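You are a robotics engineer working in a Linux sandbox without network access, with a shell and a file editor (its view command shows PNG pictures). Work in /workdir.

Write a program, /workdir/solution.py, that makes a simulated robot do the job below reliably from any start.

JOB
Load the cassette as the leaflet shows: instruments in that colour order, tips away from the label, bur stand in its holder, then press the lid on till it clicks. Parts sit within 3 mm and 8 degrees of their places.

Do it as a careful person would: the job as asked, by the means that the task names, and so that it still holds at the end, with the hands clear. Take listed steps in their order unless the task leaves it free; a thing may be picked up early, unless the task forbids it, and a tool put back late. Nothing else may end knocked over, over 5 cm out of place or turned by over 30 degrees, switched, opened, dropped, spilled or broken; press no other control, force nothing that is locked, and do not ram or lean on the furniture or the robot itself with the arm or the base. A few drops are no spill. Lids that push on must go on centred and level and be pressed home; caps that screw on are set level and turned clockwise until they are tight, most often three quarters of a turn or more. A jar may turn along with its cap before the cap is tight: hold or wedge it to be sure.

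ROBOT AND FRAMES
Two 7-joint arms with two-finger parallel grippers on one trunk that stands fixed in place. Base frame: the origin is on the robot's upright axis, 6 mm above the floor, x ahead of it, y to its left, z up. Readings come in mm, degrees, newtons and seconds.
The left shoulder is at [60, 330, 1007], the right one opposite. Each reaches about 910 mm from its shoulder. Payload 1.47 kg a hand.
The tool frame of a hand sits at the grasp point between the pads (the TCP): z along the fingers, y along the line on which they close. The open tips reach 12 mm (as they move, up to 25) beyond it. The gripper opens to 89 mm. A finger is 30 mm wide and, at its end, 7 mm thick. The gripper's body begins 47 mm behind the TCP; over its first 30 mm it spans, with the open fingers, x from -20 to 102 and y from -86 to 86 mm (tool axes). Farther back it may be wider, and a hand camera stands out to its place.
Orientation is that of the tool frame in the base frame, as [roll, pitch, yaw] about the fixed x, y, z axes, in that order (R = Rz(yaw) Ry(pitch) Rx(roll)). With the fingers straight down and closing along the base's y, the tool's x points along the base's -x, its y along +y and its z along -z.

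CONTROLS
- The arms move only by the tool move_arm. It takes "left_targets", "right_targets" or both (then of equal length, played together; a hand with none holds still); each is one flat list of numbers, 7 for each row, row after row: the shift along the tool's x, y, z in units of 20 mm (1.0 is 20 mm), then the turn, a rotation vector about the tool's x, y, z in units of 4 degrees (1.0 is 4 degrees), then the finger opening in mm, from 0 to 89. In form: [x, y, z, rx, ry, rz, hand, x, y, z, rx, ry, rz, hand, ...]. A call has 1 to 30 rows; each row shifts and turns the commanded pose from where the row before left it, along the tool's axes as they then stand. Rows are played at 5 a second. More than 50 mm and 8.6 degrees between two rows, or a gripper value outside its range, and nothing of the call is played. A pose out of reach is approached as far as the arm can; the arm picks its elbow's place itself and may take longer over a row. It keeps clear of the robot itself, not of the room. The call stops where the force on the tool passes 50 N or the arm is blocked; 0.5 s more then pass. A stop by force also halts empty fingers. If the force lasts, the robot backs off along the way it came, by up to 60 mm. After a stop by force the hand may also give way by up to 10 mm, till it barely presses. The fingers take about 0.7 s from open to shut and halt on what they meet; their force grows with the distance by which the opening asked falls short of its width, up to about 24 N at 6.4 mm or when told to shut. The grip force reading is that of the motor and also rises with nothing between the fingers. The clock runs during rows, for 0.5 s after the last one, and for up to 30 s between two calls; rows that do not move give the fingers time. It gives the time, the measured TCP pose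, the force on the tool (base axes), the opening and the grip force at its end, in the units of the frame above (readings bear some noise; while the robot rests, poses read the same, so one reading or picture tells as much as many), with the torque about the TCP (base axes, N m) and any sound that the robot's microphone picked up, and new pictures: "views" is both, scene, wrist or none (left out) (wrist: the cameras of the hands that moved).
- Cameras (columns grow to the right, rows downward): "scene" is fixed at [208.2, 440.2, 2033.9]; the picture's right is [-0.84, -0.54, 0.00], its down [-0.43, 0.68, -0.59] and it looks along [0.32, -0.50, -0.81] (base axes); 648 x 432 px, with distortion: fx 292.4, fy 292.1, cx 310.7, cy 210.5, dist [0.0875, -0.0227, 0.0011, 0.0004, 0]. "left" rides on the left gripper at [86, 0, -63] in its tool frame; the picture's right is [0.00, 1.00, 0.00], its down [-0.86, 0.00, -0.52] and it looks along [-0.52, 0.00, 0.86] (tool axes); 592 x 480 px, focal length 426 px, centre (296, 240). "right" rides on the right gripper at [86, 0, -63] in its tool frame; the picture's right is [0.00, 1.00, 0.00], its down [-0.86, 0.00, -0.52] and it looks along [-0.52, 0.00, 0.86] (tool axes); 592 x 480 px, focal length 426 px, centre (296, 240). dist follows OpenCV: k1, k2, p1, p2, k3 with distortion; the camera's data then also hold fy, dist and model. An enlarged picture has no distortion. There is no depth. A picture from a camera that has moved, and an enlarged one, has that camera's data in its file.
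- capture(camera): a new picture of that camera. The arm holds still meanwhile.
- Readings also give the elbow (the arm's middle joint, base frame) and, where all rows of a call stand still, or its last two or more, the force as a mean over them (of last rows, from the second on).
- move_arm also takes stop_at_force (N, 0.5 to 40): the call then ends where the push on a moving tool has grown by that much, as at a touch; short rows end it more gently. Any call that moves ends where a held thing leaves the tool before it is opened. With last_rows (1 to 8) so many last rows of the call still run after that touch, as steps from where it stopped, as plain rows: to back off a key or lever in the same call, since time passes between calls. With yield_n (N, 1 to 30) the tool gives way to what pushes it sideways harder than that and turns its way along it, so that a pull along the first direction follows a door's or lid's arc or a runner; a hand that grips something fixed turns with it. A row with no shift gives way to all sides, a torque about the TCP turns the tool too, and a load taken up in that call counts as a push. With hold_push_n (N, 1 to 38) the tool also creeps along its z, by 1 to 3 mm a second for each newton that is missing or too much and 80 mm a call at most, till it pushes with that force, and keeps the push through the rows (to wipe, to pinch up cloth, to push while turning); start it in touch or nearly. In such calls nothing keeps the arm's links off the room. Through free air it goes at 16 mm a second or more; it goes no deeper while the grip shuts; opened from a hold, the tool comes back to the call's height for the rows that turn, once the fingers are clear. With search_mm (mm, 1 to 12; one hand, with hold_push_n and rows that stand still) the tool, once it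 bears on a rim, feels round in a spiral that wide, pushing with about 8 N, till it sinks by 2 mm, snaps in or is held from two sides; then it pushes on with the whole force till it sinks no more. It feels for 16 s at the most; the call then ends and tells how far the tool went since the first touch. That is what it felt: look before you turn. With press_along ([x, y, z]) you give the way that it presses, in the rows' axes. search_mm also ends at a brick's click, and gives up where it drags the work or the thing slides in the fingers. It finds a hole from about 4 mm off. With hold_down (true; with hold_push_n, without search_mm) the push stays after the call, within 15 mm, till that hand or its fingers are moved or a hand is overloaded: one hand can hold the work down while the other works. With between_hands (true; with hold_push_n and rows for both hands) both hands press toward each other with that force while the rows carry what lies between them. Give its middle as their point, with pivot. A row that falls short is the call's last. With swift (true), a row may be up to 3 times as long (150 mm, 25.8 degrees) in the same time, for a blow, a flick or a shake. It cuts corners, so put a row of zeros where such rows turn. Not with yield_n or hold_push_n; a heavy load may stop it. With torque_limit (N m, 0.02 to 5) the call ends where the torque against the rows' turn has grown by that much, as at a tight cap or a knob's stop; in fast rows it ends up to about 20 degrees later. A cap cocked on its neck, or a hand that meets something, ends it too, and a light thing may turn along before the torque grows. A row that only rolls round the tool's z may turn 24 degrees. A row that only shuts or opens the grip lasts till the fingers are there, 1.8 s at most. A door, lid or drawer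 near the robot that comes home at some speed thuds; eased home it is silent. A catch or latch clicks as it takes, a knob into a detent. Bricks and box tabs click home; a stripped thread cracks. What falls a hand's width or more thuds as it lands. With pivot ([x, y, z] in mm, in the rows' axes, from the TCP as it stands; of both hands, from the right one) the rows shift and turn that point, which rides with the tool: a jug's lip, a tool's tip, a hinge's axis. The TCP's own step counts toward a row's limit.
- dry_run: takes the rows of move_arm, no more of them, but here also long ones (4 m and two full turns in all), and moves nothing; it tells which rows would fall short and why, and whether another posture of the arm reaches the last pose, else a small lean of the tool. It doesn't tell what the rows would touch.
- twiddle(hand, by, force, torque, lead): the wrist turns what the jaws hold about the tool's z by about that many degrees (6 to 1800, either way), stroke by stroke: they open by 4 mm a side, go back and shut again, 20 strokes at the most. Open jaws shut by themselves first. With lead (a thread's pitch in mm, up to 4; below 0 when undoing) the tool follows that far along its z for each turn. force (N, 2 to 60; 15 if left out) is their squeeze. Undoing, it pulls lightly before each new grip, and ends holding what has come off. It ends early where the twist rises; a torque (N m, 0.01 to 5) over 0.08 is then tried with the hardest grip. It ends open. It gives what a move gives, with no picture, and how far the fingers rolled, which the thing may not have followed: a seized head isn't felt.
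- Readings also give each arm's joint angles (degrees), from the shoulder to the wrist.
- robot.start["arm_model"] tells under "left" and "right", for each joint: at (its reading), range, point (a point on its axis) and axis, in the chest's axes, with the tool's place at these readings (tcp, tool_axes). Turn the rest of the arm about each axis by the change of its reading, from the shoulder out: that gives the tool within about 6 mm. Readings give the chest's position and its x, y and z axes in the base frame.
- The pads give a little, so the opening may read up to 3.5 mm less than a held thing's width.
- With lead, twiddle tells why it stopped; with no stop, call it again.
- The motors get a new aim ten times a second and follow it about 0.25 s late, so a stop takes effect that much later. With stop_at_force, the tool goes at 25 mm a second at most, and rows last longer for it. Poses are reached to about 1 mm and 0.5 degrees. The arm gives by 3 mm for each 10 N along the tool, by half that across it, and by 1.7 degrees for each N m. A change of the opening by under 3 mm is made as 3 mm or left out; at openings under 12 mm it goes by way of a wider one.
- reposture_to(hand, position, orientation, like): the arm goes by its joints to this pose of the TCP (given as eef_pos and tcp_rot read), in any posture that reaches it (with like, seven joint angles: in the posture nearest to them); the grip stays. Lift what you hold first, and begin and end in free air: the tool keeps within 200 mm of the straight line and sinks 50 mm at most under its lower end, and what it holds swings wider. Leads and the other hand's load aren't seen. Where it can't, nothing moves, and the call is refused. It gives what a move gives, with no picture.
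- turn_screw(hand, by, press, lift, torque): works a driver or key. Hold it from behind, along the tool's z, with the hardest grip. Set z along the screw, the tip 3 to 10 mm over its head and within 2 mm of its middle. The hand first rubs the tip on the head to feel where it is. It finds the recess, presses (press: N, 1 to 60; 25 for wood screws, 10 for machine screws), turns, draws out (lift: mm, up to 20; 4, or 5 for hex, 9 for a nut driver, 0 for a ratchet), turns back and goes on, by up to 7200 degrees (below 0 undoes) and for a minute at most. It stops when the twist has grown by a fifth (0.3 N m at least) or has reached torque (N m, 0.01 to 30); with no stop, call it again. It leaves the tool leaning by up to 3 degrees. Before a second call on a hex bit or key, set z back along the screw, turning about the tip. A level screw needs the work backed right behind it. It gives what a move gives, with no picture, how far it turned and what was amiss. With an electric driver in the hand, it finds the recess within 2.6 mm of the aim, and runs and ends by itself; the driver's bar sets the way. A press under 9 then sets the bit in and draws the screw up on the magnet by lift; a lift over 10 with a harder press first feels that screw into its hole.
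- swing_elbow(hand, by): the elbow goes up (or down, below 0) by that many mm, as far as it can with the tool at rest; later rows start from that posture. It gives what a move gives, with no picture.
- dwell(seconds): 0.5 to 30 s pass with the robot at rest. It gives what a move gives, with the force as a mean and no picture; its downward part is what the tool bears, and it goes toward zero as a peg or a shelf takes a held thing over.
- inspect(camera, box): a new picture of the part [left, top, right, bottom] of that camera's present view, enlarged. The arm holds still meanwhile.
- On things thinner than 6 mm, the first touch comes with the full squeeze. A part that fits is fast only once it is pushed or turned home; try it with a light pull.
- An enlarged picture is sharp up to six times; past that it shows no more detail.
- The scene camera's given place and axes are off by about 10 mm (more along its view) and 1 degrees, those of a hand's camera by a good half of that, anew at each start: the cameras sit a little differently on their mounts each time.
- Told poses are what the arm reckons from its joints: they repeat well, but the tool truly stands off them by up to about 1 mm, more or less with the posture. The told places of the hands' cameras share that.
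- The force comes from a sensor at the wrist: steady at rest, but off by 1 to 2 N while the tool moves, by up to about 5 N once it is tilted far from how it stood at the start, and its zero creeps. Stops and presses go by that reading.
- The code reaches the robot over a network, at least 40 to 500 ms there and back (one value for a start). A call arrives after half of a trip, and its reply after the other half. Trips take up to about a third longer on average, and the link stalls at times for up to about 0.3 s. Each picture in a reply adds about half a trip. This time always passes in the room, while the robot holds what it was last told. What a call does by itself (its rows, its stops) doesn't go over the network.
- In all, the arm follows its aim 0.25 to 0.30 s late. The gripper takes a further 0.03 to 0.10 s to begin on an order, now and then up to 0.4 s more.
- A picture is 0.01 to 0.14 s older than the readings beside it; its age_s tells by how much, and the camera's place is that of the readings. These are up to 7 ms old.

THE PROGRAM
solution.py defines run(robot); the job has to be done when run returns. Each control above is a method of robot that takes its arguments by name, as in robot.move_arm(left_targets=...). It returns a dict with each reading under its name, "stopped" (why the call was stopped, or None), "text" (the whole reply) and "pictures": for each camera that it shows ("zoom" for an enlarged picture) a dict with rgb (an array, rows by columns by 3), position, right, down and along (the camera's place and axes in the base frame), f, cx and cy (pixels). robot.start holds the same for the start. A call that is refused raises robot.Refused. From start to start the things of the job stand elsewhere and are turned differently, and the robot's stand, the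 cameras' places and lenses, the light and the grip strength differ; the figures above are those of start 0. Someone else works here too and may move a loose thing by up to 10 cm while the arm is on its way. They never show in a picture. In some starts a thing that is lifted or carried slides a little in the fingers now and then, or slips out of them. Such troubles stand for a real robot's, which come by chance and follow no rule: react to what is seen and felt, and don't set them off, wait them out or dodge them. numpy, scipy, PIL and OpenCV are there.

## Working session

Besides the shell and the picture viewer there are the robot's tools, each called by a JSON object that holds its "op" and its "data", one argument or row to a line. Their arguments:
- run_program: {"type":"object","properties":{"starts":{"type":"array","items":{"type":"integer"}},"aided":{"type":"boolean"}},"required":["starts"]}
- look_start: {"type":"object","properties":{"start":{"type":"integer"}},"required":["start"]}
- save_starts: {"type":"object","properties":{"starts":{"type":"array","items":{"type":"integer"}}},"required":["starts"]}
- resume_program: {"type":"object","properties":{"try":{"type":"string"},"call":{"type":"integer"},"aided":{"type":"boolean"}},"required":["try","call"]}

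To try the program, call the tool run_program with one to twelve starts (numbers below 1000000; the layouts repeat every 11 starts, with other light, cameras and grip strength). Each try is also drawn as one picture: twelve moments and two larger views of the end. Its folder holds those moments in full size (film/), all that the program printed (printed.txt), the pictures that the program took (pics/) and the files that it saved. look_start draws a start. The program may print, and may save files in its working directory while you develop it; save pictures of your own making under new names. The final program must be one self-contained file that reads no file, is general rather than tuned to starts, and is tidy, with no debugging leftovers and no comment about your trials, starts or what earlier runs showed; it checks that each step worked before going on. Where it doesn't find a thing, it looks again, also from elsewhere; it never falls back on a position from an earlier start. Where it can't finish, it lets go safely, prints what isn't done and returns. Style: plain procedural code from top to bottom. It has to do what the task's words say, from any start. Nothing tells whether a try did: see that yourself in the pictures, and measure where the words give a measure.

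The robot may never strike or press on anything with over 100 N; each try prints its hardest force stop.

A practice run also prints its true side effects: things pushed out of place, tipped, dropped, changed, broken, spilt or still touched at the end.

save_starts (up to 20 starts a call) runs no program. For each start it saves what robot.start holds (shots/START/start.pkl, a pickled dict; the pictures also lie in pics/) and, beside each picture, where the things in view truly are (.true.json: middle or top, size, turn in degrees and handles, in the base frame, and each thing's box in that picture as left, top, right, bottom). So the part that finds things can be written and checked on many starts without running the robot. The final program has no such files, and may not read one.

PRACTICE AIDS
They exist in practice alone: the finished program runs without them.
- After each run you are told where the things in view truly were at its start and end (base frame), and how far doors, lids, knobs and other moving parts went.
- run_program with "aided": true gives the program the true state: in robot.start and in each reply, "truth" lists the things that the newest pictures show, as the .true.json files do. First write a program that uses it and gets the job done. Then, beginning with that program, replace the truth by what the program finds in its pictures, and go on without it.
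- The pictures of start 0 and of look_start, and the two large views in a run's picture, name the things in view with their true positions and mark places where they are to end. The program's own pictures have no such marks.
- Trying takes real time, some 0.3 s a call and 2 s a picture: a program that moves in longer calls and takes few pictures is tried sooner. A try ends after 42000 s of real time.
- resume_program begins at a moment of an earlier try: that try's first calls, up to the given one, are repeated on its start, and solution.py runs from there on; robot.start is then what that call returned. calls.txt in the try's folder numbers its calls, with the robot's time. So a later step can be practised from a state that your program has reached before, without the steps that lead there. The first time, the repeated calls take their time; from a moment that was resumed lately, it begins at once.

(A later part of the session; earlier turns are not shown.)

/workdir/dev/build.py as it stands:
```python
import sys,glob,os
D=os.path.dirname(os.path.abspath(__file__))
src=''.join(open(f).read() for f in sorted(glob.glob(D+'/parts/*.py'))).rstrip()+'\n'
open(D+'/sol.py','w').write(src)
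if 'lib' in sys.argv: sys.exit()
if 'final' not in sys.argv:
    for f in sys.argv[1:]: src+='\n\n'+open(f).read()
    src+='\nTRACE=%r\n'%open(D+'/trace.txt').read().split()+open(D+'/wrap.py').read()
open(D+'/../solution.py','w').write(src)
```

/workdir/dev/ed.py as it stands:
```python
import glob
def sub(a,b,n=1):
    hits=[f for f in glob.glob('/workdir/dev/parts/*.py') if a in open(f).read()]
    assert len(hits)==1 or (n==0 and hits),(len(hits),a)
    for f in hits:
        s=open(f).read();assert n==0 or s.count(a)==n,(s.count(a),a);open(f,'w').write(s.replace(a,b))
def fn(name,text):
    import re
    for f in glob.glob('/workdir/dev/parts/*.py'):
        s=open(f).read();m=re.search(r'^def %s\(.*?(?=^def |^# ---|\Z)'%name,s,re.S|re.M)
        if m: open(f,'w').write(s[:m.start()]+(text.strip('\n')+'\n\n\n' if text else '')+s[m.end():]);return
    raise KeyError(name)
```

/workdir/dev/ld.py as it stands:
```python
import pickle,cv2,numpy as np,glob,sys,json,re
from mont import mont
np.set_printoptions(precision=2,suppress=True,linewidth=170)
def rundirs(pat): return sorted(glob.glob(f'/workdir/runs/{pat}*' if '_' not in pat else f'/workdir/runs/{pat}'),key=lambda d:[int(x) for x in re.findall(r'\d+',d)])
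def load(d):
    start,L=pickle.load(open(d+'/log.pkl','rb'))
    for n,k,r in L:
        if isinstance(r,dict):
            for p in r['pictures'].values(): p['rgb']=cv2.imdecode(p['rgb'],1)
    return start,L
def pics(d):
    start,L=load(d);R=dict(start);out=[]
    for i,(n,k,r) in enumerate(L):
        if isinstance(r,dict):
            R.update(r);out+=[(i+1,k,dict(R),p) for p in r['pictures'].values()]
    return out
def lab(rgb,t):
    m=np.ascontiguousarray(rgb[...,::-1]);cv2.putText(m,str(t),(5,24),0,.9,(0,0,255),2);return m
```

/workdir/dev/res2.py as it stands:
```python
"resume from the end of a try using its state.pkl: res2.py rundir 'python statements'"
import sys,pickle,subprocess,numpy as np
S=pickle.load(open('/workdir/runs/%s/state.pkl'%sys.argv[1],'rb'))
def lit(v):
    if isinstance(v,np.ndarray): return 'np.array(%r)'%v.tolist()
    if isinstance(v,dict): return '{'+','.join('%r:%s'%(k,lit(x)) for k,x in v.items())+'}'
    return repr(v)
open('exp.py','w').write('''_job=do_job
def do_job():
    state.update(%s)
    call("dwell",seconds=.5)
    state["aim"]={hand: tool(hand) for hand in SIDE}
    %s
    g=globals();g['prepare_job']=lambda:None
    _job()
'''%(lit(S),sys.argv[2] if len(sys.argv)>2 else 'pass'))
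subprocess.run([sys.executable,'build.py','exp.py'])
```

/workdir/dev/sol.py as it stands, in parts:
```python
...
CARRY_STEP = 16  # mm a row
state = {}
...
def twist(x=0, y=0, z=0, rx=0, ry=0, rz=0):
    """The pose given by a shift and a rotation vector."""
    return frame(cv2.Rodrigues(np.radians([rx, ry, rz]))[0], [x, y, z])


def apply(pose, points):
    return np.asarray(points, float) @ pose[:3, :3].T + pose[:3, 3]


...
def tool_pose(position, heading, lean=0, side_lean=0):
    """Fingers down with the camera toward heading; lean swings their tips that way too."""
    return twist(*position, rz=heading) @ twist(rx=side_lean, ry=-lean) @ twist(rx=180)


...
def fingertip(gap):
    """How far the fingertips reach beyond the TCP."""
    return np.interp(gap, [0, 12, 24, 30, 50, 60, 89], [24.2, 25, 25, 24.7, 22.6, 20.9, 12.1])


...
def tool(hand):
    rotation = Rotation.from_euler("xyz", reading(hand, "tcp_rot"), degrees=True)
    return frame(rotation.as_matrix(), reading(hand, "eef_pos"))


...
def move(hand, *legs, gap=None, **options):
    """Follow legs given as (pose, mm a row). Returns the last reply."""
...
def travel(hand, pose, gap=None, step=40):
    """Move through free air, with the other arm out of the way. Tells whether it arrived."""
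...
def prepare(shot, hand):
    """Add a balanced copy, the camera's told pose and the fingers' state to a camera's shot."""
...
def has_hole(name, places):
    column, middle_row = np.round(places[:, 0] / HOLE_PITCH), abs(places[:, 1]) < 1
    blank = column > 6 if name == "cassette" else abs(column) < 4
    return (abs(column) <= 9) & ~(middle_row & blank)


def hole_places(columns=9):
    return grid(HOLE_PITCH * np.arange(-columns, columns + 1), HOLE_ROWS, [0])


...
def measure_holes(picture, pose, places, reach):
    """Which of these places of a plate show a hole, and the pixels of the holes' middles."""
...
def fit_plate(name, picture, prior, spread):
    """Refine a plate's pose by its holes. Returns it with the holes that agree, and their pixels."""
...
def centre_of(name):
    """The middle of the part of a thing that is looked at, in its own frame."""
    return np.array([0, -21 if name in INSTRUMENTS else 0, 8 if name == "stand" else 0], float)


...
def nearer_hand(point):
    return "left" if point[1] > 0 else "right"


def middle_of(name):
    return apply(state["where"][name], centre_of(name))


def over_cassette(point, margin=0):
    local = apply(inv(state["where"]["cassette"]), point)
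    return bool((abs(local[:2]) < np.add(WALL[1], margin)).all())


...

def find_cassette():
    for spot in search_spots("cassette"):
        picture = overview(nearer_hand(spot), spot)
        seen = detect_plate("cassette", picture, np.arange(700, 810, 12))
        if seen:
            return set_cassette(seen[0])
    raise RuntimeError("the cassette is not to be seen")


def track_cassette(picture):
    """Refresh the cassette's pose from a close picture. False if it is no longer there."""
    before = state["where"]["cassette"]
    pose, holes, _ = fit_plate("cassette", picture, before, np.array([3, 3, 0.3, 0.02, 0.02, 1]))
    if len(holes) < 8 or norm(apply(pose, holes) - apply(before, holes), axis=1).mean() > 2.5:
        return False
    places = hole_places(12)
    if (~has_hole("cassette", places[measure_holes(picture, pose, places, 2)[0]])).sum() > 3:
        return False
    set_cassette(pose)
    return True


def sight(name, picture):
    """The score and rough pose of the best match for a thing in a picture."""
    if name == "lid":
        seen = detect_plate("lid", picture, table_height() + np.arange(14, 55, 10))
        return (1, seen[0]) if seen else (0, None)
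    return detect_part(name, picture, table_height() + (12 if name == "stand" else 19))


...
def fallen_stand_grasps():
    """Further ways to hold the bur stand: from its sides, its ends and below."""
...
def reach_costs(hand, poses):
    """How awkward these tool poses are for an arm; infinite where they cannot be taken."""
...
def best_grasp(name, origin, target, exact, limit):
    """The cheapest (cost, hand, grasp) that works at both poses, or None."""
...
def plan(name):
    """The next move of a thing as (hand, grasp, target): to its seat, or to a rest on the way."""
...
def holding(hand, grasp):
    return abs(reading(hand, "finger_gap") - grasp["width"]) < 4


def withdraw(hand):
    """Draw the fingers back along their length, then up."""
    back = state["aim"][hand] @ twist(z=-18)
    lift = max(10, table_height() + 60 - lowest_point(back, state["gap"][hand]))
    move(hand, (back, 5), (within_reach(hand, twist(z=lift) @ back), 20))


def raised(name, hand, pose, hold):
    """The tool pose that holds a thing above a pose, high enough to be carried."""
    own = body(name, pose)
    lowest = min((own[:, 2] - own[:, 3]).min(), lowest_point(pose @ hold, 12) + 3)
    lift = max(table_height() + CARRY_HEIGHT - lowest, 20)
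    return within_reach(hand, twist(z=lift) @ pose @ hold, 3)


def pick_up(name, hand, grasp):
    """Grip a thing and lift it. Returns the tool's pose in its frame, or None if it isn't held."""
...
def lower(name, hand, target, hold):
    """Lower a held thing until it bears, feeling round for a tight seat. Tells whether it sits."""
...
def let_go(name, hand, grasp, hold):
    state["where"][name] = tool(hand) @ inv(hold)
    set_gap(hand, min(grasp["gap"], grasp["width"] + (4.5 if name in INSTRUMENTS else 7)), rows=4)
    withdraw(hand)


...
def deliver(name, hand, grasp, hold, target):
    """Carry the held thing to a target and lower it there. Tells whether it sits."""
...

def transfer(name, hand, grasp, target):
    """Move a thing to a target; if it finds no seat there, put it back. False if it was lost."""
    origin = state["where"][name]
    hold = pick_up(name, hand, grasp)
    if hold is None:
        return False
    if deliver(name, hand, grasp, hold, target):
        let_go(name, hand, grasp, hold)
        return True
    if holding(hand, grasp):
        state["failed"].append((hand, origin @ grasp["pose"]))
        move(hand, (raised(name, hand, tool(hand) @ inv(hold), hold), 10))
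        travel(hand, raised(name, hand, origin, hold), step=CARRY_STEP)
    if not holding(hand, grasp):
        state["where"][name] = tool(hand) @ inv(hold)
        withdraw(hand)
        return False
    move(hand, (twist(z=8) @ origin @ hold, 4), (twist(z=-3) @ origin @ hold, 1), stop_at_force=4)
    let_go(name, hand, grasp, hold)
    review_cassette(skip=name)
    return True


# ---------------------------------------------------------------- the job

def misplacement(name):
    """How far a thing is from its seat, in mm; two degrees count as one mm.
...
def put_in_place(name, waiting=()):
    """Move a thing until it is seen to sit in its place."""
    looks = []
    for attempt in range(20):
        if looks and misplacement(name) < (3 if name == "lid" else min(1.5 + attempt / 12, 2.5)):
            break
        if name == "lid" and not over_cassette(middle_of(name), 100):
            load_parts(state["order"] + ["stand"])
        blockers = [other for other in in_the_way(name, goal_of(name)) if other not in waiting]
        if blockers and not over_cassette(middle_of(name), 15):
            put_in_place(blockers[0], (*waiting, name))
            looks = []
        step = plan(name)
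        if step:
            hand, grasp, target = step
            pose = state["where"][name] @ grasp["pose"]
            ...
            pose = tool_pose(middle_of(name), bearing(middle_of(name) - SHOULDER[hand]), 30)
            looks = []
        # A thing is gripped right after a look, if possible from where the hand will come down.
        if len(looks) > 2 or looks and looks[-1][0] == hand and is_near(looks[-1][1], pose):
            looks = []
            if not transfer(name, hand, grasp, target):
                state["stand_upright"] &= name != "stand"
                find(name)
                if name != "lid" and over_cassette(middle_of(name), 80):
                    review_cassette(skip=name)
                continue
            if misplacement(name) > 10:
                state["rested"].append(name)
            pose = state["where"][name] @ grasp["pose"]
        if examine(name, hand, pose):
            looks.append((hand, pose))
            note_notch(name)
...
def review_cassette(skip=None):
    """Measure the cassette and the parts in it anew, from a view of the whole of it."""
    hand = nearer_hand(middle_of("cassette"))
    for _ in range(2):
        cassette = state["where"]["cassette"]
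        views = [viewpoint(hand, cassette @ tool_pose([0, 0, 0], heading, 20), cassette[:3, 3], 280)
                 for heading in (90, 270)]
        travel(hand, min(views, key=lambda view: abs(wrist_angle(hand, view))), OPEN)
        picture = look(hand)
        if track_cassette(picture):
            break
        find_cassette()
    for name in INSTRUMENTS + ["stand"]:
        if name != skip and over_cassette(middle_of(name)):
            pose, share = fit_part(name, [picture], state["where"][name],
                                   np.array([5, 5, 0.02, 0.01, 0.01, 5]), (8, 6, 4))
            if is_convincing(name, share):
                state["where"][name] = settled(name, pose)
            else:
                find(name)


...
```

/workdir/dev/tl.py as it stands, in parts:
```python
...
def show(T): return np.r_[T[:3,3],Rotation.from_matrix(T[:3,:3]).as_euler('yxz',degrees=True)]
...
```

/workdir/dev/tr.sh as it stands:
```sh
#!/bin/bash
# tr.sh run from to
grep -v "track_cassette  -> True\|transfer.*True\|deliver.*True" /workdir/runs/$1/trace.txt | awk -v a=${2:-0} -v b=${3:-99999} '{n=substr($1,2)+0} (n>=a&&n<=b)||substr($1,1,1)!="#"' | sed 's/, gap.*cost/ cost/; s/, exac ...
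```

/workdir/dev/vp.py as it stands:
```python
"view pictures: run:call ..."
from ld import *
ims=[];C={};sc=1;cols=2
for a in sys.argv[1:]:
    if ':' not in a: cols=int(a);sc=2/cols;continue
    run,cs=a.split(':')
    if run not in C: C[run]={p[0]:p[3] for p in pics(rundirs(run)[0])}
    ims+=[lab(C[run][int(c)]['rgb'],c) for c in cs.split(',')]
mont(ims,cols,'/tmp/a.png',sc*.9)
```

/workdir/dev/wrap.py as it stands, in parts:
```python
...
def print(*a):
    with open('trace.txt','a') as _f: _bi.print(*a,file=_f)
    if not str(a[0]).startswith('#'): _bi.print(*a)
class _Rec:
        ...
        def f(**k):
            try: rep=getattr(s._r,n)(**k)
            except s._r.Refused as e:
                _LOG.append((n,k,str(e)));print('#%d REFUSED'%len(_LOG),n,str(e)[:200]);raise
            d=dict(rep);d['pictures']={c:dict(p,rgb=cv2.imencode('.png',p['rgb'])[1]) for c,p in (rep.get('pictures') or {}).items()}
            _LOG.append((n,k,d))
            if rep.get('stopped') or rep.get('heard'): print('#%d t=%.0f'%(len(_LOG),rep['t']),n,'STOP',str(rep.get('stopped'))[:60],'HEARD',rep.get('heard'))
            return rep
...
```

```bash
cd /workdir/dev && f(){ ./tr.sh $@ | grep -v "mis .* -> \|fit_mount\|lower.*True" | sed 's/width:.. //; s/{pose://'; }; f 024_start35 330 | grep -A200 "plan black" | head -48
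```

```text
#349 plan black -> (right, <5.2 -0.0 19.3 180.0 -15.0 -90.0>, cost:0.85}, <682.7 -43.6 765.1 0.0 0.0 -94.9>) 
#353 examine black right -> True <697.3 -255.6 767.1 0.0 0.4 -179.6> [1.0s]
#353 plan black -> (right, <5.2 -0.0 19.3 180.0 -15.0 -90.0>, cost:0.85}, <682.7 -43.6 765.1 0.0 0.0 -94.9>) 
#358  pick_up black right -> <5.2 -0.3 19.4 -180.0 -15.0 -90.0> 
#359 CHAOS
#360  deliver black right -> False 
#361 transfer black right -> False 
#363 sight black -> (0.65, <688.3 -81.3 765.6 -0.0 0.0 -113.1>) 
#366  track_cassette  -> False 
#368  find_cassette  -> None  [2.7s]
#370 review_cassette  -> None  [2.9s]
#370 plan black -> (right, <1.9 -0.0 21.9 180.0 -5.0 -90.0>, cost:3.09}, <684.8 -42.7 766.2 0.0 0.0 -95.3>) 
#375  track_cassette  -> False 
#378  find_cassette  -> None  [2.6s]
#378 examine black right -> False <690.4 -80.9 766.4 -0.0 0.0 -113.3> [2.7s]
#381 sight black -> (0.38, <688.0 -81.6 766.3 -0.0 0.0 -113.1>) 
#383 sight black -> (0.41, <687.4 -81.4 766.2 -0.0 0.0 -113.0>) 
#385 sight black -> (0.39, <688.6 -81.9 766.3 -0.0 0.0 -113.0>) 
#387 sight black -> (0.40, <686.6 -82.4 766.0 -0.0 0.1 -113.1>) 
#387 plan black -> (right, <1.9 -0.0 21.9 180.0 -5.0 -90.0>, cost:3.09}, <685.0 -43.1 765.9 0.0 0.0 -95.2>) 
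#391  track_cassette  -> False 
#394  find_cassette  -> None  [2.5s]
#394 examine black right -> False <687.4 -81.4 766.4 -0.0 0.0 -113.0> [2.5s]
#397 sight black -> (0.24, <697.5 15.2 766.2 0.0 -0.0 -94.5>) 
#399 sight black -> (0.25, <687.0 -81.2 766.4 -0.0 0.0 -113.0>) 
#401 sight black -> (0.35, <498.8 -1.5 766.0 0.0 0.0 1.3>) 
#403 sight black -> (0.25, <686.9 -82.4 766.2 -0.0 0.1 -113.1>) 
#405 sight black -> (0.40, <500.8 -176.5 766.5 0.0 0.0 1.8>) 
#405 plan black -> (right, <5.2 -0.0 19.3 180.0 -15.0 -90.0>, cost:0.85}, <685.0 -43.1 766.1 0.0 0.0 -95.2>) 
#409 examine black right -> True <442.7 -377.6 752.2 -0.0 3.1 86.9> [1.0s]
#409 plan black -> (right, <0.0 0.4 21.4 -174.0 0.0 90.0>, cost:2.29}, <728.7 -256.1 767.1 0.0 0.0 -179.6>)  [1.3s]
#413 examine black right -> False <442.7 -377.6 752.2 -0.0 3.1 86.9> [1.1s]
#415 sight black -> (0.17, <409.5 -310.1 766.4 -0.0 -0.0 140.6>) 
#417 sight black -> (0.41, <500.7 -176.8 766.4 0.0 -0.0 1.7>) 
#419 sight black -> (0.24, <687.3 -81.8 766.3 -0.0 0.0 -113.0>) 
#421 sight black -> (0.04, <602.7 -374.0 766.4 -0.0 0.0 90.4>) 
#421 plan black -> (right, <5.2 -0.0 19.3 180.0 -15.0 -90.0>, cost:0.85}, <685.0 -43.1 766.1 0.0 0.0 -95.2>) 
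#425 examine black right -> True <429.6 -379.7 751.6 -0.0 1.6 89.4> [1.0s]
#425 plan black -> (right, <0.0 -0.0 22.0 180.0 0.0 90.0>, cost:3.86}, <728.7 -256.1 767.1 0.0 0.0 -179.6>)  [1.6s]
#429 examine black right -> False <429.6 -379.7 751.6 -0.0 1.6 89.4> [1.2s]
#431 sight black -> (0.17, <409.3 -310.1 766.3 -0.0 -0.0 140.3>) 
#433 sight black -> (0.42, <500.5 -176.4 766.6 0.0 -0.0 2.2>) 
#435 sight black -> (0.25, <687.3 -81.5 766.4 -0.0 0.0 -113.0>) 
#437 sight black -> (0.04, <651.1 -373.9 766.4 0.0 -0.0 -89.8>) 
#437 plan black -> (right, <5.2 -0.0 19.3 180.0 -15.0 -90.0>, cost:0.85}, <685.0 -43.1 766.1 0.0 0.0 -95.2>) 
#441 examine black right -> True <434.9 -379.6 750.7 -0.0 3.7 85.8> [1.0s]
#441 plan black -> (right, <0.0 0.4 23.4 -174.0 0.0 90.0>, cost:5.73}, <697.3 -255.6 767.1 0.0 0.0 -179.6>)  [2.0s]
#445 examine black right -> False <434.9 -379.6 750.7 -0.0 3.7 85.8> [1.2s]
```

```bash
cd /workdir/dev && f(){ ./tr.sh $@ | grep -v "mis .* -> \|fit_mount\|lower.*True" | sed 's/width:.. //; s/{pose://'; }; f 024_start38 400 | grep -A200 "plan lid" | head -30; cat parts/30_plates.py; grep capture /workdir/runs/024_start38/calls.txt | tail -14 | cut -d' ' -f1| tr '\n' ' '
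```

```text
#420 plan lid -> (left, <-0.0 -0.0 29.0 180.0 0.0 -0.0>, cost:0.00}, <631.0 -17.4 784.1 0.0 0.0 -105.7>) 
#423 examine lid left -> True <721.8 324.4 762.6 0.1 -0.1 162.6>
#423 plan lid -> (left, <-0.0 -0.0 29.0 180.0 0.0 -0.0>, cost:0.00}, <631.0 -17.4 784.1 0.0 0.0 -105.7>) 
#428  pick_up lid left -> <-0.1 -0.0 28.9 179.8 0.0 -0.0> 
#429 CHAOS
#430  deliver lid left -> False 
#431 transfer lid left -> False 
#433 sight lid -> (1, <654.6 71.3 793.1 -0.1 -0.1 50.8>)  [1.3s]
#433 plan lid -> (left, <0.0 0.0 29.0 180.0 0.0 -180.0>, cost:0.00}, <631.0 -17.4 784.1 0.0 0.0 -105.7>) 
#435 examine lid left -> True <654.2 71.6 792.6 -0.2 -0.1 50.8>
#435 plan lid -> (left, <0.0 0.0 29.0 180.0 0.0 -180.0>, cost:0.00}, <631.0 -17.4 784.1 0.0 0.0 -105.7>) 
#440  pick_up lid left -> <-0.8 0.0 28.6 -180.0 0.0 180.0> 
#441 CHAOS
#442  deliver lid left -> False 
#443 transfer lid left -> False 
#446 sight lid -> (1, <635.9 -0.7 792.9 -0.2 -0.1 104.0>)  [1.3s]
#446 plan lid -> (left, <-0.0 -0.0 29.0 180.0 0.0 -0.0>, cost:0.00}, <631.0 -17.4 784.1 0.0 0.0 -105.7>) 
#449 examine lid left -> True <636.3 -1.2 792.9 0.1 -0.1 104.5>
#449 plan lid -> (left, <-0.0 -0.0 29.0 180.0 0.0 -0.0>, cost:0.00}, <631.0 -17.4 784.1 0.0 0.0 -105.7>) 
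#454  pick_up lid left -> <-0.4 -0.0 28.7 179.9 0.0 -0.0> 
#457 t=966  row 13 (left hand) F
#459 t=970  row 12 (left hand) F
#461 t=975  row 13 (left hand) F
#463 t=978  row 10 (left hand) F
#465 t=983  row 11 (left hand) F
#467 t=986  row 9 (left hand) F
#469 t=990  row 10 (left hand) F
#470 t=991  row 2 (left hand) F
#472 t=995  row 12 (left hand) F
#472   lower lid left -> False 
# ---------------------------------------------------------------- seeing the cassette and its lid

def has_hole(name, places):
    column, middle_row = np.round(places[:, 0] / HOLE_PITCH), abs(places[:, 1]) < 1
    blank = column > 6 if name == "cassette" else abs(column) < 4
    return (abs(column) <= 9) & ~(middle_row & blank)


def hole_places(columns=9):
    return grid(HOLE_PITCH * np.arange(-columns, columns + 1), HOLE_ROWS, [0])


def holes_of(name):
    return hole_places()[has_hole(name, hole_places())]


def strongest_rise(profiles, offsets):
    """Where each profile rises most steeply, and by how much a sample."""
    slopes = np.nan_to_num(np.gradient(profiles, axis=1), nan=-1)
    top, at = slopes.max(1), offsets[slopes.argmax(1)]
    weights = np.maximum(slopes - 0.6 * top[:, None], 0) * (abs(offsets - at[:, None]) < 1) + 1e-12
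    return (weights * offsets).sum(1) / weights.sum(1), top


def measure_holes(picture, pose, places, reach):
    """Which of these places of a plate show a hole, and the pixels of the holes' middles."""
    offsets = np.linspace(-reach, reach, int(reach * 10) + 1)
    middles, found = places.copy(), np.ones(len(places), bool)
    halves = np.c_[np.full(len(places), 3.3), np.where(places[:, 1] == 0, 17.3, 8.3)]
    for axis, breadth, tolerance in ((0, 4, 1.3), (1, 0.8, 1.7)):
        along, across = np.eye(3)[axis], np.eye(3)[1 - axis]
        strip = offsets[:, None, None] * along + np.linspace(-breadth, breadth, 5)[:, None] * across
        edges = []
        for side in (-1, 1):
            rims = middles + side * halves[:, axis, None] * along
            pixels = project(picture, pose, rims[:, None, None] + strip)
            at, slope = strongest_rise(side * sample(picture["grey"], pixels).mean(2), offsets)
            found &= slope > 0.5
            edges.append(at)
        found &= abs(edges[1] - edges[0]) < tolerance
        middles[:, axis] += (edges[0] + edges[1]) / 2
    return found, project(picture, pose, middles)


def fit_plate(name, picture, prior, spread):
    """Refine a plate's pose by its holes. Returns it with the holes that agree, and their pixels."""
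    places, pose = holes_of(name), prior
    for reach in (3.5, 3, 2.5, 2):
        found, pixels = measure_holes(picture, pose, places, reach)
        pose = adjust(pose, prior, spread,
                      lambda trial: (project(picture, trial, places) - pixels)[found].ravel())
    found &= norm(project(picture, pose, places) - pixels, axis=1) < 2
    return pose, places[found], pixels[found]


def end_wall_shows(picture, pose):
    """Whether the bright top edge of a cassette's end wall is seen where this pose puts it."""
    xs, ys = WALL[1][0] + np.linspace(-3.5, 4.5, 17), np.linspace(-88, 88, 40)
    strip = sample(picture["grey"], project(picture, pose, grid(xs, ys, [WALL[2]]))).reshape(17, 40)
    ridge = strip[4:-4] - np.maximum(strip[:-8], strip[8:])
    return (np.nan_to_num(ridge) > 10).sum(1).max() >= 15


def identify_plate(picture, pose):
    """The hole pattern repeats. Lists what it may belong to, as (doubt, name, pose), best first."""
    places = hole_places(16)
    places = places[sample(unhidden(picture), project(picture, pose, places), 0) > 0.5]
    seen = measure_holes(picture, pose, places, 2)[0]
    known = state["where"].get("cassette")
    options = []
    for name, turn in (("lid", 0), ("cassette", 0), ("cassette", 180)):
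        for column in range(-6, 7):
            shift = twist(column * HOLE_PITCH, rz=turn)
            expected, shifted = has_hole(name, apply(inv(shift), places)), pose @ shift
            doubt = (seen & ~expected).sum() + 0.2 * (expected & ~seen).sum()
            if name == "cassette":
                walls = sum(end_wall_shows(picture, shifted @ twist(rz=end)) for end in (0, 180))
                turned_round = known is not None and known[:, 0] @ shifted[:, 0] < 0
                doubt += 1.5 - 3 * walls + 3 * turned_round
            options.append((doubt, name, shifted))
    return sorted(options, key=lambda option: option[0])


def detect_plate(name, picture, heights, yaws=range(0, 180, 3)):
    """Search a picture for the cassette or the lid. Returns what fit_plate does, or None."""
    template = np.zeros((604, 604), np.float32)
    for x, y, _ in holes_of(name):
        half = 14.2 if y == 0 else 5.2
        ends = [(int(302 + 2 * x), int(302 + 2 * (y + side * half))) for side in (-1, 1)]
        cv2.line(template, *ends, -1.0, 13)
    template = cv2.resize(template, (151, 151), interpolation=cv2.INTER_AREA)
    template -= cv2.GaussianBlur(template, (0, 0), 3)
    detail = picture["grey"] - cv2.GaussianBlur(picture["grey"], (0, 0), 7)
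    detail /= np.sqrt(cv2.GaussianBlur(detail ** 2, (0, 0), 9)) + 5
    spread = np.array([30, 30, 30, 2, 2, 10] if name == "cassette" else [30, 30, 30, 10, 10, 10])
    for _ in range(2):
        pose = max((search(picture, detail, template, z, yaws) for z in heights),
                   key=lambda match: match[0])[1]
        pose = fit_plate(name, picture, pose, spread)[0]
        first, second = identify_plate(picture, pose)[:2]
        if first[1] == name and second[0] - first[0] >= 1.5:
            seen = fit_plate(name, picture, first[2], spread)
            if len(seen[1]) >= 28:
                return seen
        cover(picture, detail, pose, grid([-135, 135], [-95, 95], [0]))
    return None


446 449 480 482 484 486 489 492 495 498 501 504 507 509 
```

```bash
cd /workdir/dev && python3 vp.py 3 024_start34:455,459,463 024_start35:366,375 024_start38:482
```

```text
(no output)
```

View /tmp/a.png

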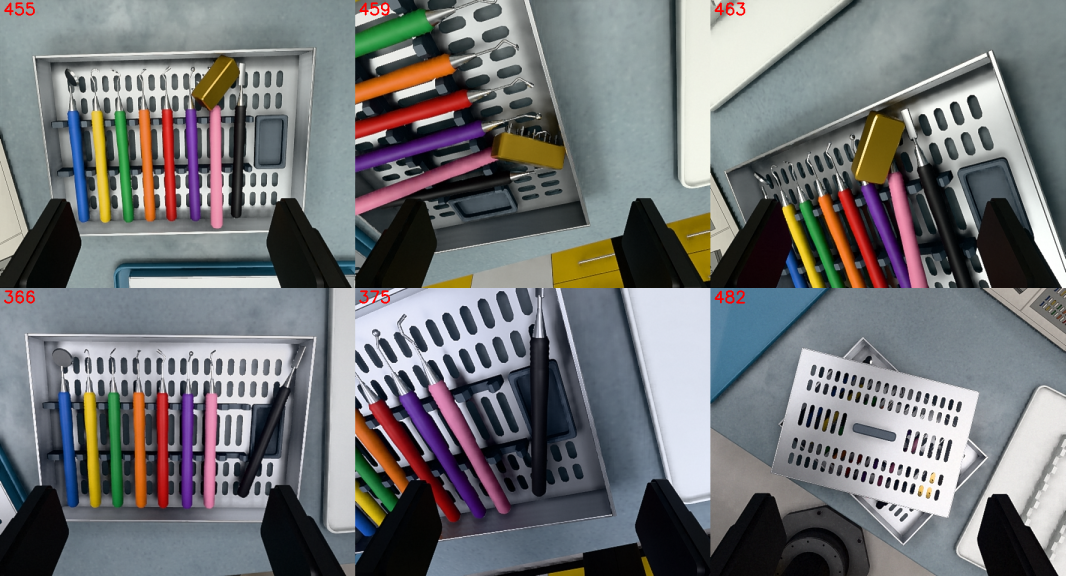

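```bash
cd /workdir/dev && cat > t34.py <<'EOF'
from tl import *
d='/workdir/runs/024_start35';st,L=load(d);S=pickle.load(open(d+'/state.pkl','rb'));state.update(S)
R=dict(st);C0=state['where']['cassette'].copy();print(show(C0))
for i,(n,k,r) in enumerate(L):
    if isinstance(r,dict): R.update(r)
    if n=='capture' and i+1 in(349,366,370,375,391):
        state['reading']=R;p=prepare(r['pictures'][k['camera']],k['camera'])
        pose,holes,_=fit_plate('cassette',p,C0,np.array([3,3,.3,.02,.02,1]))
        pl=hole_places(12);f=pl[measure_holes(p,pose,pl,2)[0]]
        print(i+1,k,len(holes),np.round(show(pose),1),norm(apply(pose,holes)-apply(C0,holes),axis=1).mean(),f[~has_hole('cassette',f)][:,:2].tolist())
d='/workdir/runs/024_start38';st,L=pickle.load(open(d+'/log.pkl','rb'))
for i in range(452,477):
    n,k,r=L[i];print(i+1,*[r.get('left_'+x) for x in('eef_pos','tcp_rot','ft_force','moment','finger_gap')],[(t['centre'],t['yaw'],t['tilt']) for t in r.get('truth') or [] if 'cassette' in t['name']]) if r.get('stopped') or i<456 else 0
EOF
python3 t34.py
```

```text
[691.14  23.66 752.3    0.     0.   -95.24]
349 {'camera': 'right'} 29 [688.5  23.2 751.5  -0.    0.  -94.9] 2.6741375707694726 []
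366 {'camera': 'left'} 50 [691.1  23.9 752.3   0.    0.  -95.2] 0.27711953882512963 []
370 {'camera': 'left'} 50 [691.   24.  752.4  -0.    0.  -95.3] 0.38281657469151986 []
375 {'camera': 'right'} 30 [688.2  23.1 751.6  -0.   -0.  -95. ] 2.9003425480872216 []
391 {'camera': 'right'} 30 [688.4  23.1 751.7   0.    0.  -95. ] 2.645497390367507 []
453 [636.6, -1.5, 821.6] [-179.9, 0.0, -75.2] [1.3, 0.8, 0.8] [-0.13, 0.05, -0.03] 14.0 [([631.0, -18.0, 764.0], -105.0, 0), ([636.0, -1.0, 796.0], -75.0, 0)]
454 [636.7, -1.3, 842.4] [-179.9, 0.0, -75.6] [0.4, 0.6, -2.9] [-0.09, 0.05, 0.0] 14.0 [([631.0, -18.0, 764.0], -105.0, 0), ([636.0, -1.0, 817.0], -76.0, 0)]
455 [631.4, -17.4, 834.2] [-180.0, 0.5, 74.2] [0.4, 0.0, -3.0] [-0.04, 0.04, -0.01] 14.0 [([631.0, -18.0, 764.0], -105.0, 0), ([631.0, -18.0, 809.0], 74.0, 0)]
456 [630.8, -16.3, 825.6] [-179.9, 0.2, 74.5] [0.2, 0.5, -3.1] [-0.08, 0.03, 0.02] 14.0 [([631.0, -18.0, 764.0], -105.0, 0), ([630.0, -17.0, 800.0], 74.0, 0)]
457 [631.0, -17.0, 819.0] [-180.0, -0.2, 74.7] [1.3, -1.5, -1.3] [0.09, -0.09, 0.14] 14.0 [([631.0, -18.0, 764.0], -105.0, 0), ([631.0, -17.0, 787.0], 75.0, 0)]
459 [631.2, -17.3, 818.9] [-179.9, 0.1, 74.4] [-1.6, 0.2, -1.9] [0.02, 0.03, 0.26] 14.0 [([631.0, -18.0, 764.0], -105.0, 0), ([631.0, -17.0, 787.0], 75.0, 0)]
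461 [631.2, -17.1, 818.8] [179.9, 0.0, 74.4] [1.1, -0.4, -0.8] [-0.11, 0.13, 0.29] 14.0 [([631.0, -17.0, 764.0], -105.0, 0), ([631.0, -17.0, 787.0], 74.0, 0)]
463 [630.3, -17.2, 819.3] [179.9, 0.0, 73.9] [0.0, 0.8, -2.9] [-0.03, 0.11, 0.33] 14.0 [([630.0, -17.0, 764.0], -106.0, 0), ([630.0, -17.0, 787.0], 74.0, 0)]
465 [630.9, -16.9, 819.1] [179.9, 0.1, 74.2] [-1.8, 0.1, -2.3] [-0.1, -0.01, 0.05] 14.0 [([630.0, -17.0, 764.0], -106.0, 0), ([631.0, -17.0, 787.0], 74.0, 0)]
467 [631.7, -16.5, 821.2] [-179.9, 0.3, 74.3] [-1.3, 0.4, -2.8] [-0.06, 0.11, 0.02] 14.0 [([630.0, -17.0, 764.0], -106.0, 0), ([631.0, -17.0, 789.0], 74.0, 0)]
469 [632.0, -16.8, 821.4] [-180.0, 0.0, 74.2] [-0.8, 0.9, -2.4] [-0.11, 0.11, -0.01] 14.0 [([631.0, -17.0, 764.0], -106.0, 0), ([632.0, -17.0, 789.0], 74.0, 1)]
470 [632.2, -16.8, 821.3] [-179.7, 0.0, 74.3] [-2.5, 1.1, -1.8] [0.03, 0.25, -0.04] 14.0 [([631.0, -17.0, 764.0], -106.0, 0), ([632.0, -17.0, 789.0], 74.0, 1)]
472 [631.2, -17.3, 819.1] [179.6, 0.0, 74.5] [-0.2, 2.0, -2.3] [-0.06, -0.02, -0.13] 14.0 [([631.0, -17.0, 764.0], -106.0, 0), ([631.0, -18.0, 787.0], 74.0, 0)]
475 [636.8, -1.1, 828.0] [180.0, -0.1, -75.9] [0.1, 0.8, -1.0] [-0.05, 0.16, 0.02] 14.0 [([631.0, -17.0, 764.0], -106.0, 0), ([636.0, -1.0, 796.0], -76.0, 0)]
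```

```bash
cd /workdir/dev && cat > /tmp/e6.py <<'EOF'
from ed import *
sub('apply(before, holes), axis=1).mean() > 2.5:','apply(before, holes), axis=1).mean() > 4.5:')
sub('''        find_cassette()
        return False
    spread =''','''        before = middle_of("cassette")
        find_cassette()
        if norm(middle_of("cassette") - before) > 6:
            return False
    spread =''')
fn('transfer','''def transfer(name, hand, grasp, target):
    """Move a thing to a target; if it finds no seat there, put it back. False if it was lost."""
    origin = state["where"][name]
    hold = pick_up(name, hand, grasp)
    if hold is None:
        return False
    if name == "lid":  # it goes back to where it lay first, which uncovers the cassette
        first = state.setdefault("lid_place", origin)
        places = np.array([origin, first, first @ twist(rz=180)])
        origin = places[np.argmin(reach_costs(hand, places @ hold) + [100, 0, 0])]
    if deliver(name, hand, grasp, hold, target):
        let_go(name, hand, grasp, hold)
        return True
    if holding(hand, grasp):
        state["failed"].append((hand, origin @ grasp["pose"]))
        move(hand, (raised(name, hand, tool(hand) @ inv(hold), hold), 10))
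        travel(hand, raised(name, hand, origin, hold), step=CARRY_STEP)
    if not holding(hand, grasp):
        state["where"][name] = tool(hand) @ inv(hold)
        withdraw(hand)
        return False
    move(hand, (twist(z=8) @ origin @ hold, 4), (twist(z=-3) @ origin @ hold, 1), stop_at_force=4)
    let_go(name, hand, grasp, hold)
    review_cassette(skip=name)
    return True
''')
sub('''    hand = nearer_hand(middle_of("cassette"))
    for _ in range(2):
''','''    if over_cassette(middle_of("lid"), 60):
        return
    hand = nearer_hand(middle_of("cassette"))
    for _ in range(2):
''')
sub('''        if name == "lid" and not over_cassette(middle_of(name), 100):
''','''        if name == "lid":
''')
sub('''if name != "lid" and over_cassette(middle_of(name), 80):''','''if over_cassette(middle_of(name), 60):''')
EOF
PYTHONPATH=. python3 /tmp/e6.py; cat > t35.py <<'EOF'
from t25 import *
state.update(pickle.load(open('/workdir/runs/024_start34/state.pkl','rb')))
o=state['where']['stand'];C=state['where']['cassette'];print(np.round(show(inv(C)@o),1),np.round(apply(inv(C),middle_of('stand'))))
for n in('purple','pink','black'): print(n,np.round(show(inv(C)@state['where'][n]),1))
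def rep(r): return r and (round(r[0],1),r[1],np.round(show(o@r[2]['pose'])),r[2]['width'])
print(rep(best_grasp('stand',o,o,False,700)))
G=[]
for heading, side, lean, offset, depth in itertools.product((90,270),(-34,34), range(-174, 180, 6),(-8, 0, 8), (-4, 0, 4)):
    pose=twist(*centre_of('stand'),ry=side)@tool_pose([0,0,0],heading,lean)@twist(offset,0,depth-fingertip(27))
    G.append({"pose": pose, "width": 27, "gap": 37, "exact": False,"cost": 10 + abs(offset) / 8 + (4 - depth) ** 2 / 16})
state['grasps']['stand']+=G
print(rep(best_grasp('stand',o,o,False,700)))
r=plan('stand');print(r and (r[0],np.round(show(r[2]))))
EOF
python3 t35.py
```

```text
[  45.    65.9   27.1 -137.2  -11.1  -40.6] [40. 69. 21.]
purple [17.   0.3 13.8  0.   0.  -0. ]
pink [42.  -1.8 13.8  0.   0.  -0. ]
black [67.   2.5 13.8  0.   0.  -0. ]
None
(np.float64(14.6), 'left', array([ 612.,  107.,  793.,  173.,    9., -139.]), 27)
('left', array([ 667.,  -50.,  766., -137.,    0.,   88.]))
```

```bash
cd /workdir/dev && cat > /tmp/e7.py <<'EOF'
from ed import *
fn('fallen_stand_grasps','''def fallen_stand_grasps():
    """Further ways to hold the bur stand: from all round, by its ends, its sides or two edges."""
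    holds = [(0, 0, 50), (180, 0, 50), *itertools.product((90, 270), [0], [24]),
             *itertools.product((90, 270), (-34, 34), [27])]
    ways = itertools.product(holds, range(-174, 180, 6), (-8, 0, 8), (-4, 0, 4))
    return [{"pose": twist(*centre_of("stand"), ry=roll) @ tool_pose([0, 0, 0], heading, lean)
             @ twist(offset, 0, depth - fingertip(width)),
             "width": width, "gap": width + 8, "exact": False,
             "cost": 4 + abs(roll) / 3 + abs(offset) / 8 + (4 - depth) ** 2 / 16}
            for (heading, roll, width), lean, offset, depth in ways if roll or not -18 <= lean <= 54]
''')
EOF
PYTHONPATH=. python3 /tmp/e7.py; python3 res2.py 024_start34 "state['stand_upright']=False"
```

```text
(no output)
```

{"op": "resume_program", "data": {
  "try": "024_start34",
  "call": 485,
  "aided": true
}}

```text
start 34: the program ran to its end; ended at 2263 s after 351 calls; force stops 0; side effects: none; picture: runs/025_start34/film.png
truly, at the start (base frame, mm): open instrument cassette middle [704.0, 165.0, 755.0], turned 176.0 degrees; blue mouth mirror middle [726.0, -119.0, 758.0], turned 179.0 degrees; yellow dental probe middle [633.0, -117.0, 758.0], turned -1.0 degrees; green gum probe middle [788.0, -120.0, 758.0], turned 179.0 degrees; orange spoon excavator middle [571.0, -115.0, 758.0], turned 179.0 degrees; red filling plugger middle [664.0, -119.0, 758.0], turned -1.0 degrees; purple ball burnisher middle [757.0, -121.0, 758.0], turned -1.0 degrees; pink hand scaler middle [602.0, -116.0, 758.0], turned 179.0 degrees; black cement spatula middle [695.0, -118.0, 758.0], turned 179.0 degrees; gold bur stand middle [826.0, -54.0, 755.0], turned -171.0 degrees; cassette lid middle [649.0, 430.0, 757.0],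 turned -5.0 degrees; white instrument board middle [704.0, -118.0, 749.0], turned -91.0 degrees; blue lid board middle [649.0, 430.0, 743.0], turned -95.0 degrees
truly, at the end (base frame, mm): open instrument cassette middle [661.0, 165.0, 755.0], turned 174.0 degrees; blue mouth mirror middle [768.0, 154.0, 757.0], turned 174.0 degrees; yellow dental probe middle [743.0, 158.0, 757.0], turned 101.0 degrees; green gum probe middle [720.0, 161.0, 757.0], turned -89.0 degrees; orange spoon excavator middle [694.0, 164.0, 757.0], turned 85.0 degrees; red filling plugger middle [670.0, 167.0, 757.0], turned 93.0 degrees; purple ball burnisher middle [644.0, 171.0, 757.0], turned 91.0 degrees; pink hand scaler middle [619.0, 170.0, 758.0], turned -6.0 degrees; black cement spatula middle [594.0, 172.0, 757.0], turned 173.0 degrees; gold bur stand middle [557.0, 175.0, 758.0], turned 174.0 degrees; cassette lid middle [661.0, 165.0, 778.0], turned -6.0 degrees; blue lid board middle [649.0, 430.0, 743.0], turned -95.0 degrees; teal t-shirt middle [721.0, 834.0, 741.0], its own corners (two of the hem, then the upper outer ends) [[493.0, 613.0, 740.0], [436.0, 973.0, 741.0], [804.0, 1125.0, 741.0], [889.0, 583.0, 741.0]], the middle of its top edge [942.0, 869.0, 740.0], 100% lying open
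The cassette is loaded and its lid has clicked home.
END t 2261.9 calls 351 cpu 235
```

```bash
cd /workdir/dev && cat > f.sh <<'EOF'
#!/bin/bash
/workdir/dev/tr.sh $@ | grep -v "mis .* -> \|fit_mount\|lower.*True\| row \|burs_up\|examine_fallen.*True" | sed 's/width:/w/; s/{pose://'
EOF
chmod +x f.sh; ./f.sh 025_start34 | head -40; python3 ev.py 025
```

```text
#1 plan stand -> (right, <14.3 -5.4 -13.2 6.0 34.0 -90.0>, w27 cost:17.33}, <661.7 -183.9 765.9 -137.2 0.0 87.7>)  [21.0s]
#9 examine stand right -> True <609.4 107.4 771.2 -136.0 -8.9 135.2> [7.3s]
#9 plan stand -> (right, <14.3 -5.4 -13.2 6.0 34.0 -90.0>, w27 cost:17.33}, <661.7 -183.9 765.7 -136.0 0.0 87.7>)  [18.8s]
#14  pick_up stand right -> None 
#14 transfer stand right -> False 
#17 sight stand -> (0.78, <614.7 104.8 743.9 0.0 0.0 148.2>) 
#19 review_cassette  -> None 
#19 plan stand -> None  [25.5s]
#27 examine stand left -> True <614.7 101.5 771.0 -174.9 -6.8 147.4> [6.6s]
#27 plan stand -> (right, <-0.0 -2.6 -16.9 -6.0 0.0 -90.0>, w24 cost:5.00}, <719.9 -188.7 766.6 -174.9 0.0 87.2>)  [15.9s]
#36 examine stand right -> True <615.3 103.3 771.7 -171.4 -6.9 149.0> [6.7s]
#36 plan stand -> (left, <-0.0 -2.6 -16.9 -6.0 0.0 -90.0>, w24 cost:5.00}, <594.7 -185.2 767.2 -171.4 0.0 131.5>)  [14.8s]
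#46 examine stand left -> True <615.1 101.7 772.1 -171.0 -5.8 148.6> [7.3s]
#46 plan stand -> (right, <-0.0 -2.6 -16.9 -6.0 0.0 -90.0>, w24 cost:5.00}, <661.7 -183.9 769.1 -171.0 0.0 87.7>)  [17.3s]
#52  pick_up stand right -> <-0.0 -3.0 -17.0 -6.0 -0.0 -90.0> 
#65 examine stand right -> True <664.6 -188.1 767.2 -177.3 0.1 88.1> [7.1s]
#65 plan stand -> (right, <7.6 -0.0 -9.0 -24.0 0.0 -0.0>, w50 cost:4.00}, <726.4 -54.8 758.1 -113.3 -0.0 -92.8>)  [2.1s]
#73 examine stand right -> True <664.6 -188.3 766.3 -179.1 -0.1 87.8> [7.7s]
#73 plan stand -> (right, <7.6 -0.0 -9.0 -24.0 0.0 -0.0>, w50 cost:4.00}, <726.4 -54.8 758.3 -115.1 0.0 -92.8>)  [2.4s]
#79  pick_up stand right -> <7.2 -0.0 -9.1 -24.3 0.0 -0.0> 
#94 examine stand right -> True <725.6 -63.3 754.4 -89.4 0.4 -93.3> [7.2s]
#94 plan stand -> (left, <16.8 0.0 23.1 132.0 0.0 -180.0>, w50 cost:5.00}, <667.1 -50.0 748.6 -25.4 0.0 87.7>)  [2.2s]
#103 examine stand left -> True <724.0 -65.5 754.2 -87.9 -0.6 -95.5> [7.4s]
#103 plan stand -> (left, <16.8 0.0 23.1 132.0 0.0 -180.0>, w50 cost:5.00}, <667.1 -50.0 748.4 -23.9 0.0 87.7>)  [3.0s]
#108  pick_up stand left -> <17.0 0.0 23.1 132.1 0.0 -180.0> 
#123 examine stand left -> True <668.4 -50.4 743.3 0.0 0.0 85.2> [7.3s]
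#123 plan stand -> (right, <-0.0 0.0 30.1 -178.0 0.0 180.0>, w50 cost:3.00}, <557.7 176.2 744.8 0.0 0.0 -7.0>) 
#128 examine stand right -> True <669.2 -49.3 742.5 -0.0 0.0 87.2> [1.1s]
#128 plan stand -> (right, <0.0 -0.0 30.1 -178.0 0.0 -0.0>, w50 cost:3.00}, <557.7 176.2 744.8 0.0 0.0 173.0>) 
#133 examine stand right -> True <669.2 -48.4 742.8 -0.0 -0.0 87.0> [1.2s]
#133 plan stand -> (right, <0.0 -0.0 30.1 -178.0 0.0 -0.0>, w50 cost:3.00}, <557.7 176.2 744.8 0.0 0.0 173.0>) 
#139  pick_up stand right -> None 
#139 transfer stand right -> False 
#141 sight stand -> (0.96, <598.8 -52.9 741.2 0.0 0.1 83.6>) 
#141 plan stand -> (left, <-0.0 -0.0 30.1 178.0 0.0 -0.0>, w50 cost:3.00}, <557.7 176.2 744.8 0.0 0.0 173.0>) 
#150 examine stand left -> True <598.9 -54.5 743.6 0.0 0.0 81.8> [7.0s]
#150 plan stand -> (left, <0.0 -0.0 30.1 -178.0 0.0 -0.0>, w50 cost:3.00}, <557.7 176.2 744.8 0.0 0.0 173.0>) 
#155  pick_up stand left -> <0.1 -0.0 31.0 -178.1 0.0 -0.0> 
#165 examine stand left -> True <556.6 172.0 745.6 0.1 0.0 172.6>
#167 review_cassette  -> None 
025_start34 blu(0.4,-0.2,0;0,0) yel(0.7,-1.1,0;-73,0)!! gre(-1.1,-1.7,0;97,0)!! ora(0.1,-1.0,0;-89,0)!! red(-0.7,-0.9,0;-81,0)!! pur(0.5,-2.2,0;-83,0)!! pin(0.3,-0.1,1;-180,0)!! bla(0.4,0.5,0;-1,0) sta(0.5,0.9,0;0,0) lid(0.0,0.0,1;0,0) #14DROP #347snap | END t 2261.9 calls 351 cpu 235
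```

```bash
cd /workdir/dev && ./tr.sh 025_start34 165 | grep -v "mis .* -> 0\.\|lower.*True\| row \|examine.*True\|pick_up.*<" | sed 's/width:/w/; s/{pose://; s/}, <.*//' | awk '/ mis /{printf "%s=%s ",$3,$5;next}{print}' | cut -c1-200| head -60
```

```text
#167 review_cassette  -> None 
green=1.09 purple=1.50 pink=5.18 #167 plan pink -> (left, <0.0 16.3 26.4 -162.0 0.0 90.0>, w12 cost:21.80
pink=7.82 #171 plan pink -> (left, <-0.0 -0.4 24.4 -174.0 0.0 -90.0>, w12 cost:12.40
pink=7.83 #176 plan pink -> (left, <-0.0 -52.0 23.0 180.0 0.0 -90.0>, w12 cost:14.66
pink=1.69 #193 review_cassette  -> None 
green=1.11 purple=1.63 green=1.11 purple=1.63 #193 plan lid -> (left, <-0.0 -0.0 29.0 180.0 0.0 -0.0>, w14 cost:0.00
lid=264.17 green=1.11 purple=1.63 #195 plan lid -> (left, <-0.0 -0.0 29.0 180.0 0.0 -0.0>, w14 cost:0.00
#219   lower lid left -> False 
#219  deliver lid left -> False 
#226  review_cassette  -> None 
lid=263.62 lid=264.83 green=1.04 purple=1.60 #228 plan lid -> (left, <1.0 -0.0 32.0 -165.0 0.0 -0.0>, w14 cost:0.00
#252   lower lid left -> False 
#252  deliver lid left -> False 
#259  review_cassette  -> None 
lid=263.12 lid=263.84 green=1.11 purple=1.64 #261 plan lid -> (left, <-1.0 -0.0 32.0 165.0 0.0 -0.0>, w14 cost:0.00
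#285   lower lid left -> False 
#285  deliver lid left -> False 
#292  review_cassette  -> None 
lid=263.17 lid=263.88 green=1.06 purple=1.66 #294 plan lid -> (left, <-0.0 0.0 24.3 180.0 0.0 -90.0>, w62 cost:2.00
lid=263.87 green=1.06 purple=1.66 #296 plan lid -> (left, <-0.0 0.0 24.3 180.0 0.0 -90.0>, w62 cost:2.00
#318   lower lid left -> False 
#318  deliver lid left -> False 
#325  review_cassette  -> None 
lid=264.32 lid=264.28 green=1.16 purple=1.77 #327 plan lid -> (left, <0.0 -0.0 24.3 180.0 0.0 90.0>, w62 cost:2.00
lid=263.95 green=1.16 purple=1.77 #330 plan lid -> (left, <0.0 -0.0 24.3 180.0 0.0 90.0>, w62 cost:2.00
#347 t=2255 move_arm STOP None HEARD snap
#349 press_lid  -> True 
The cassette is loaded and its lid has clicked home.
END t 2261.9 calls 351 cpu 235
```

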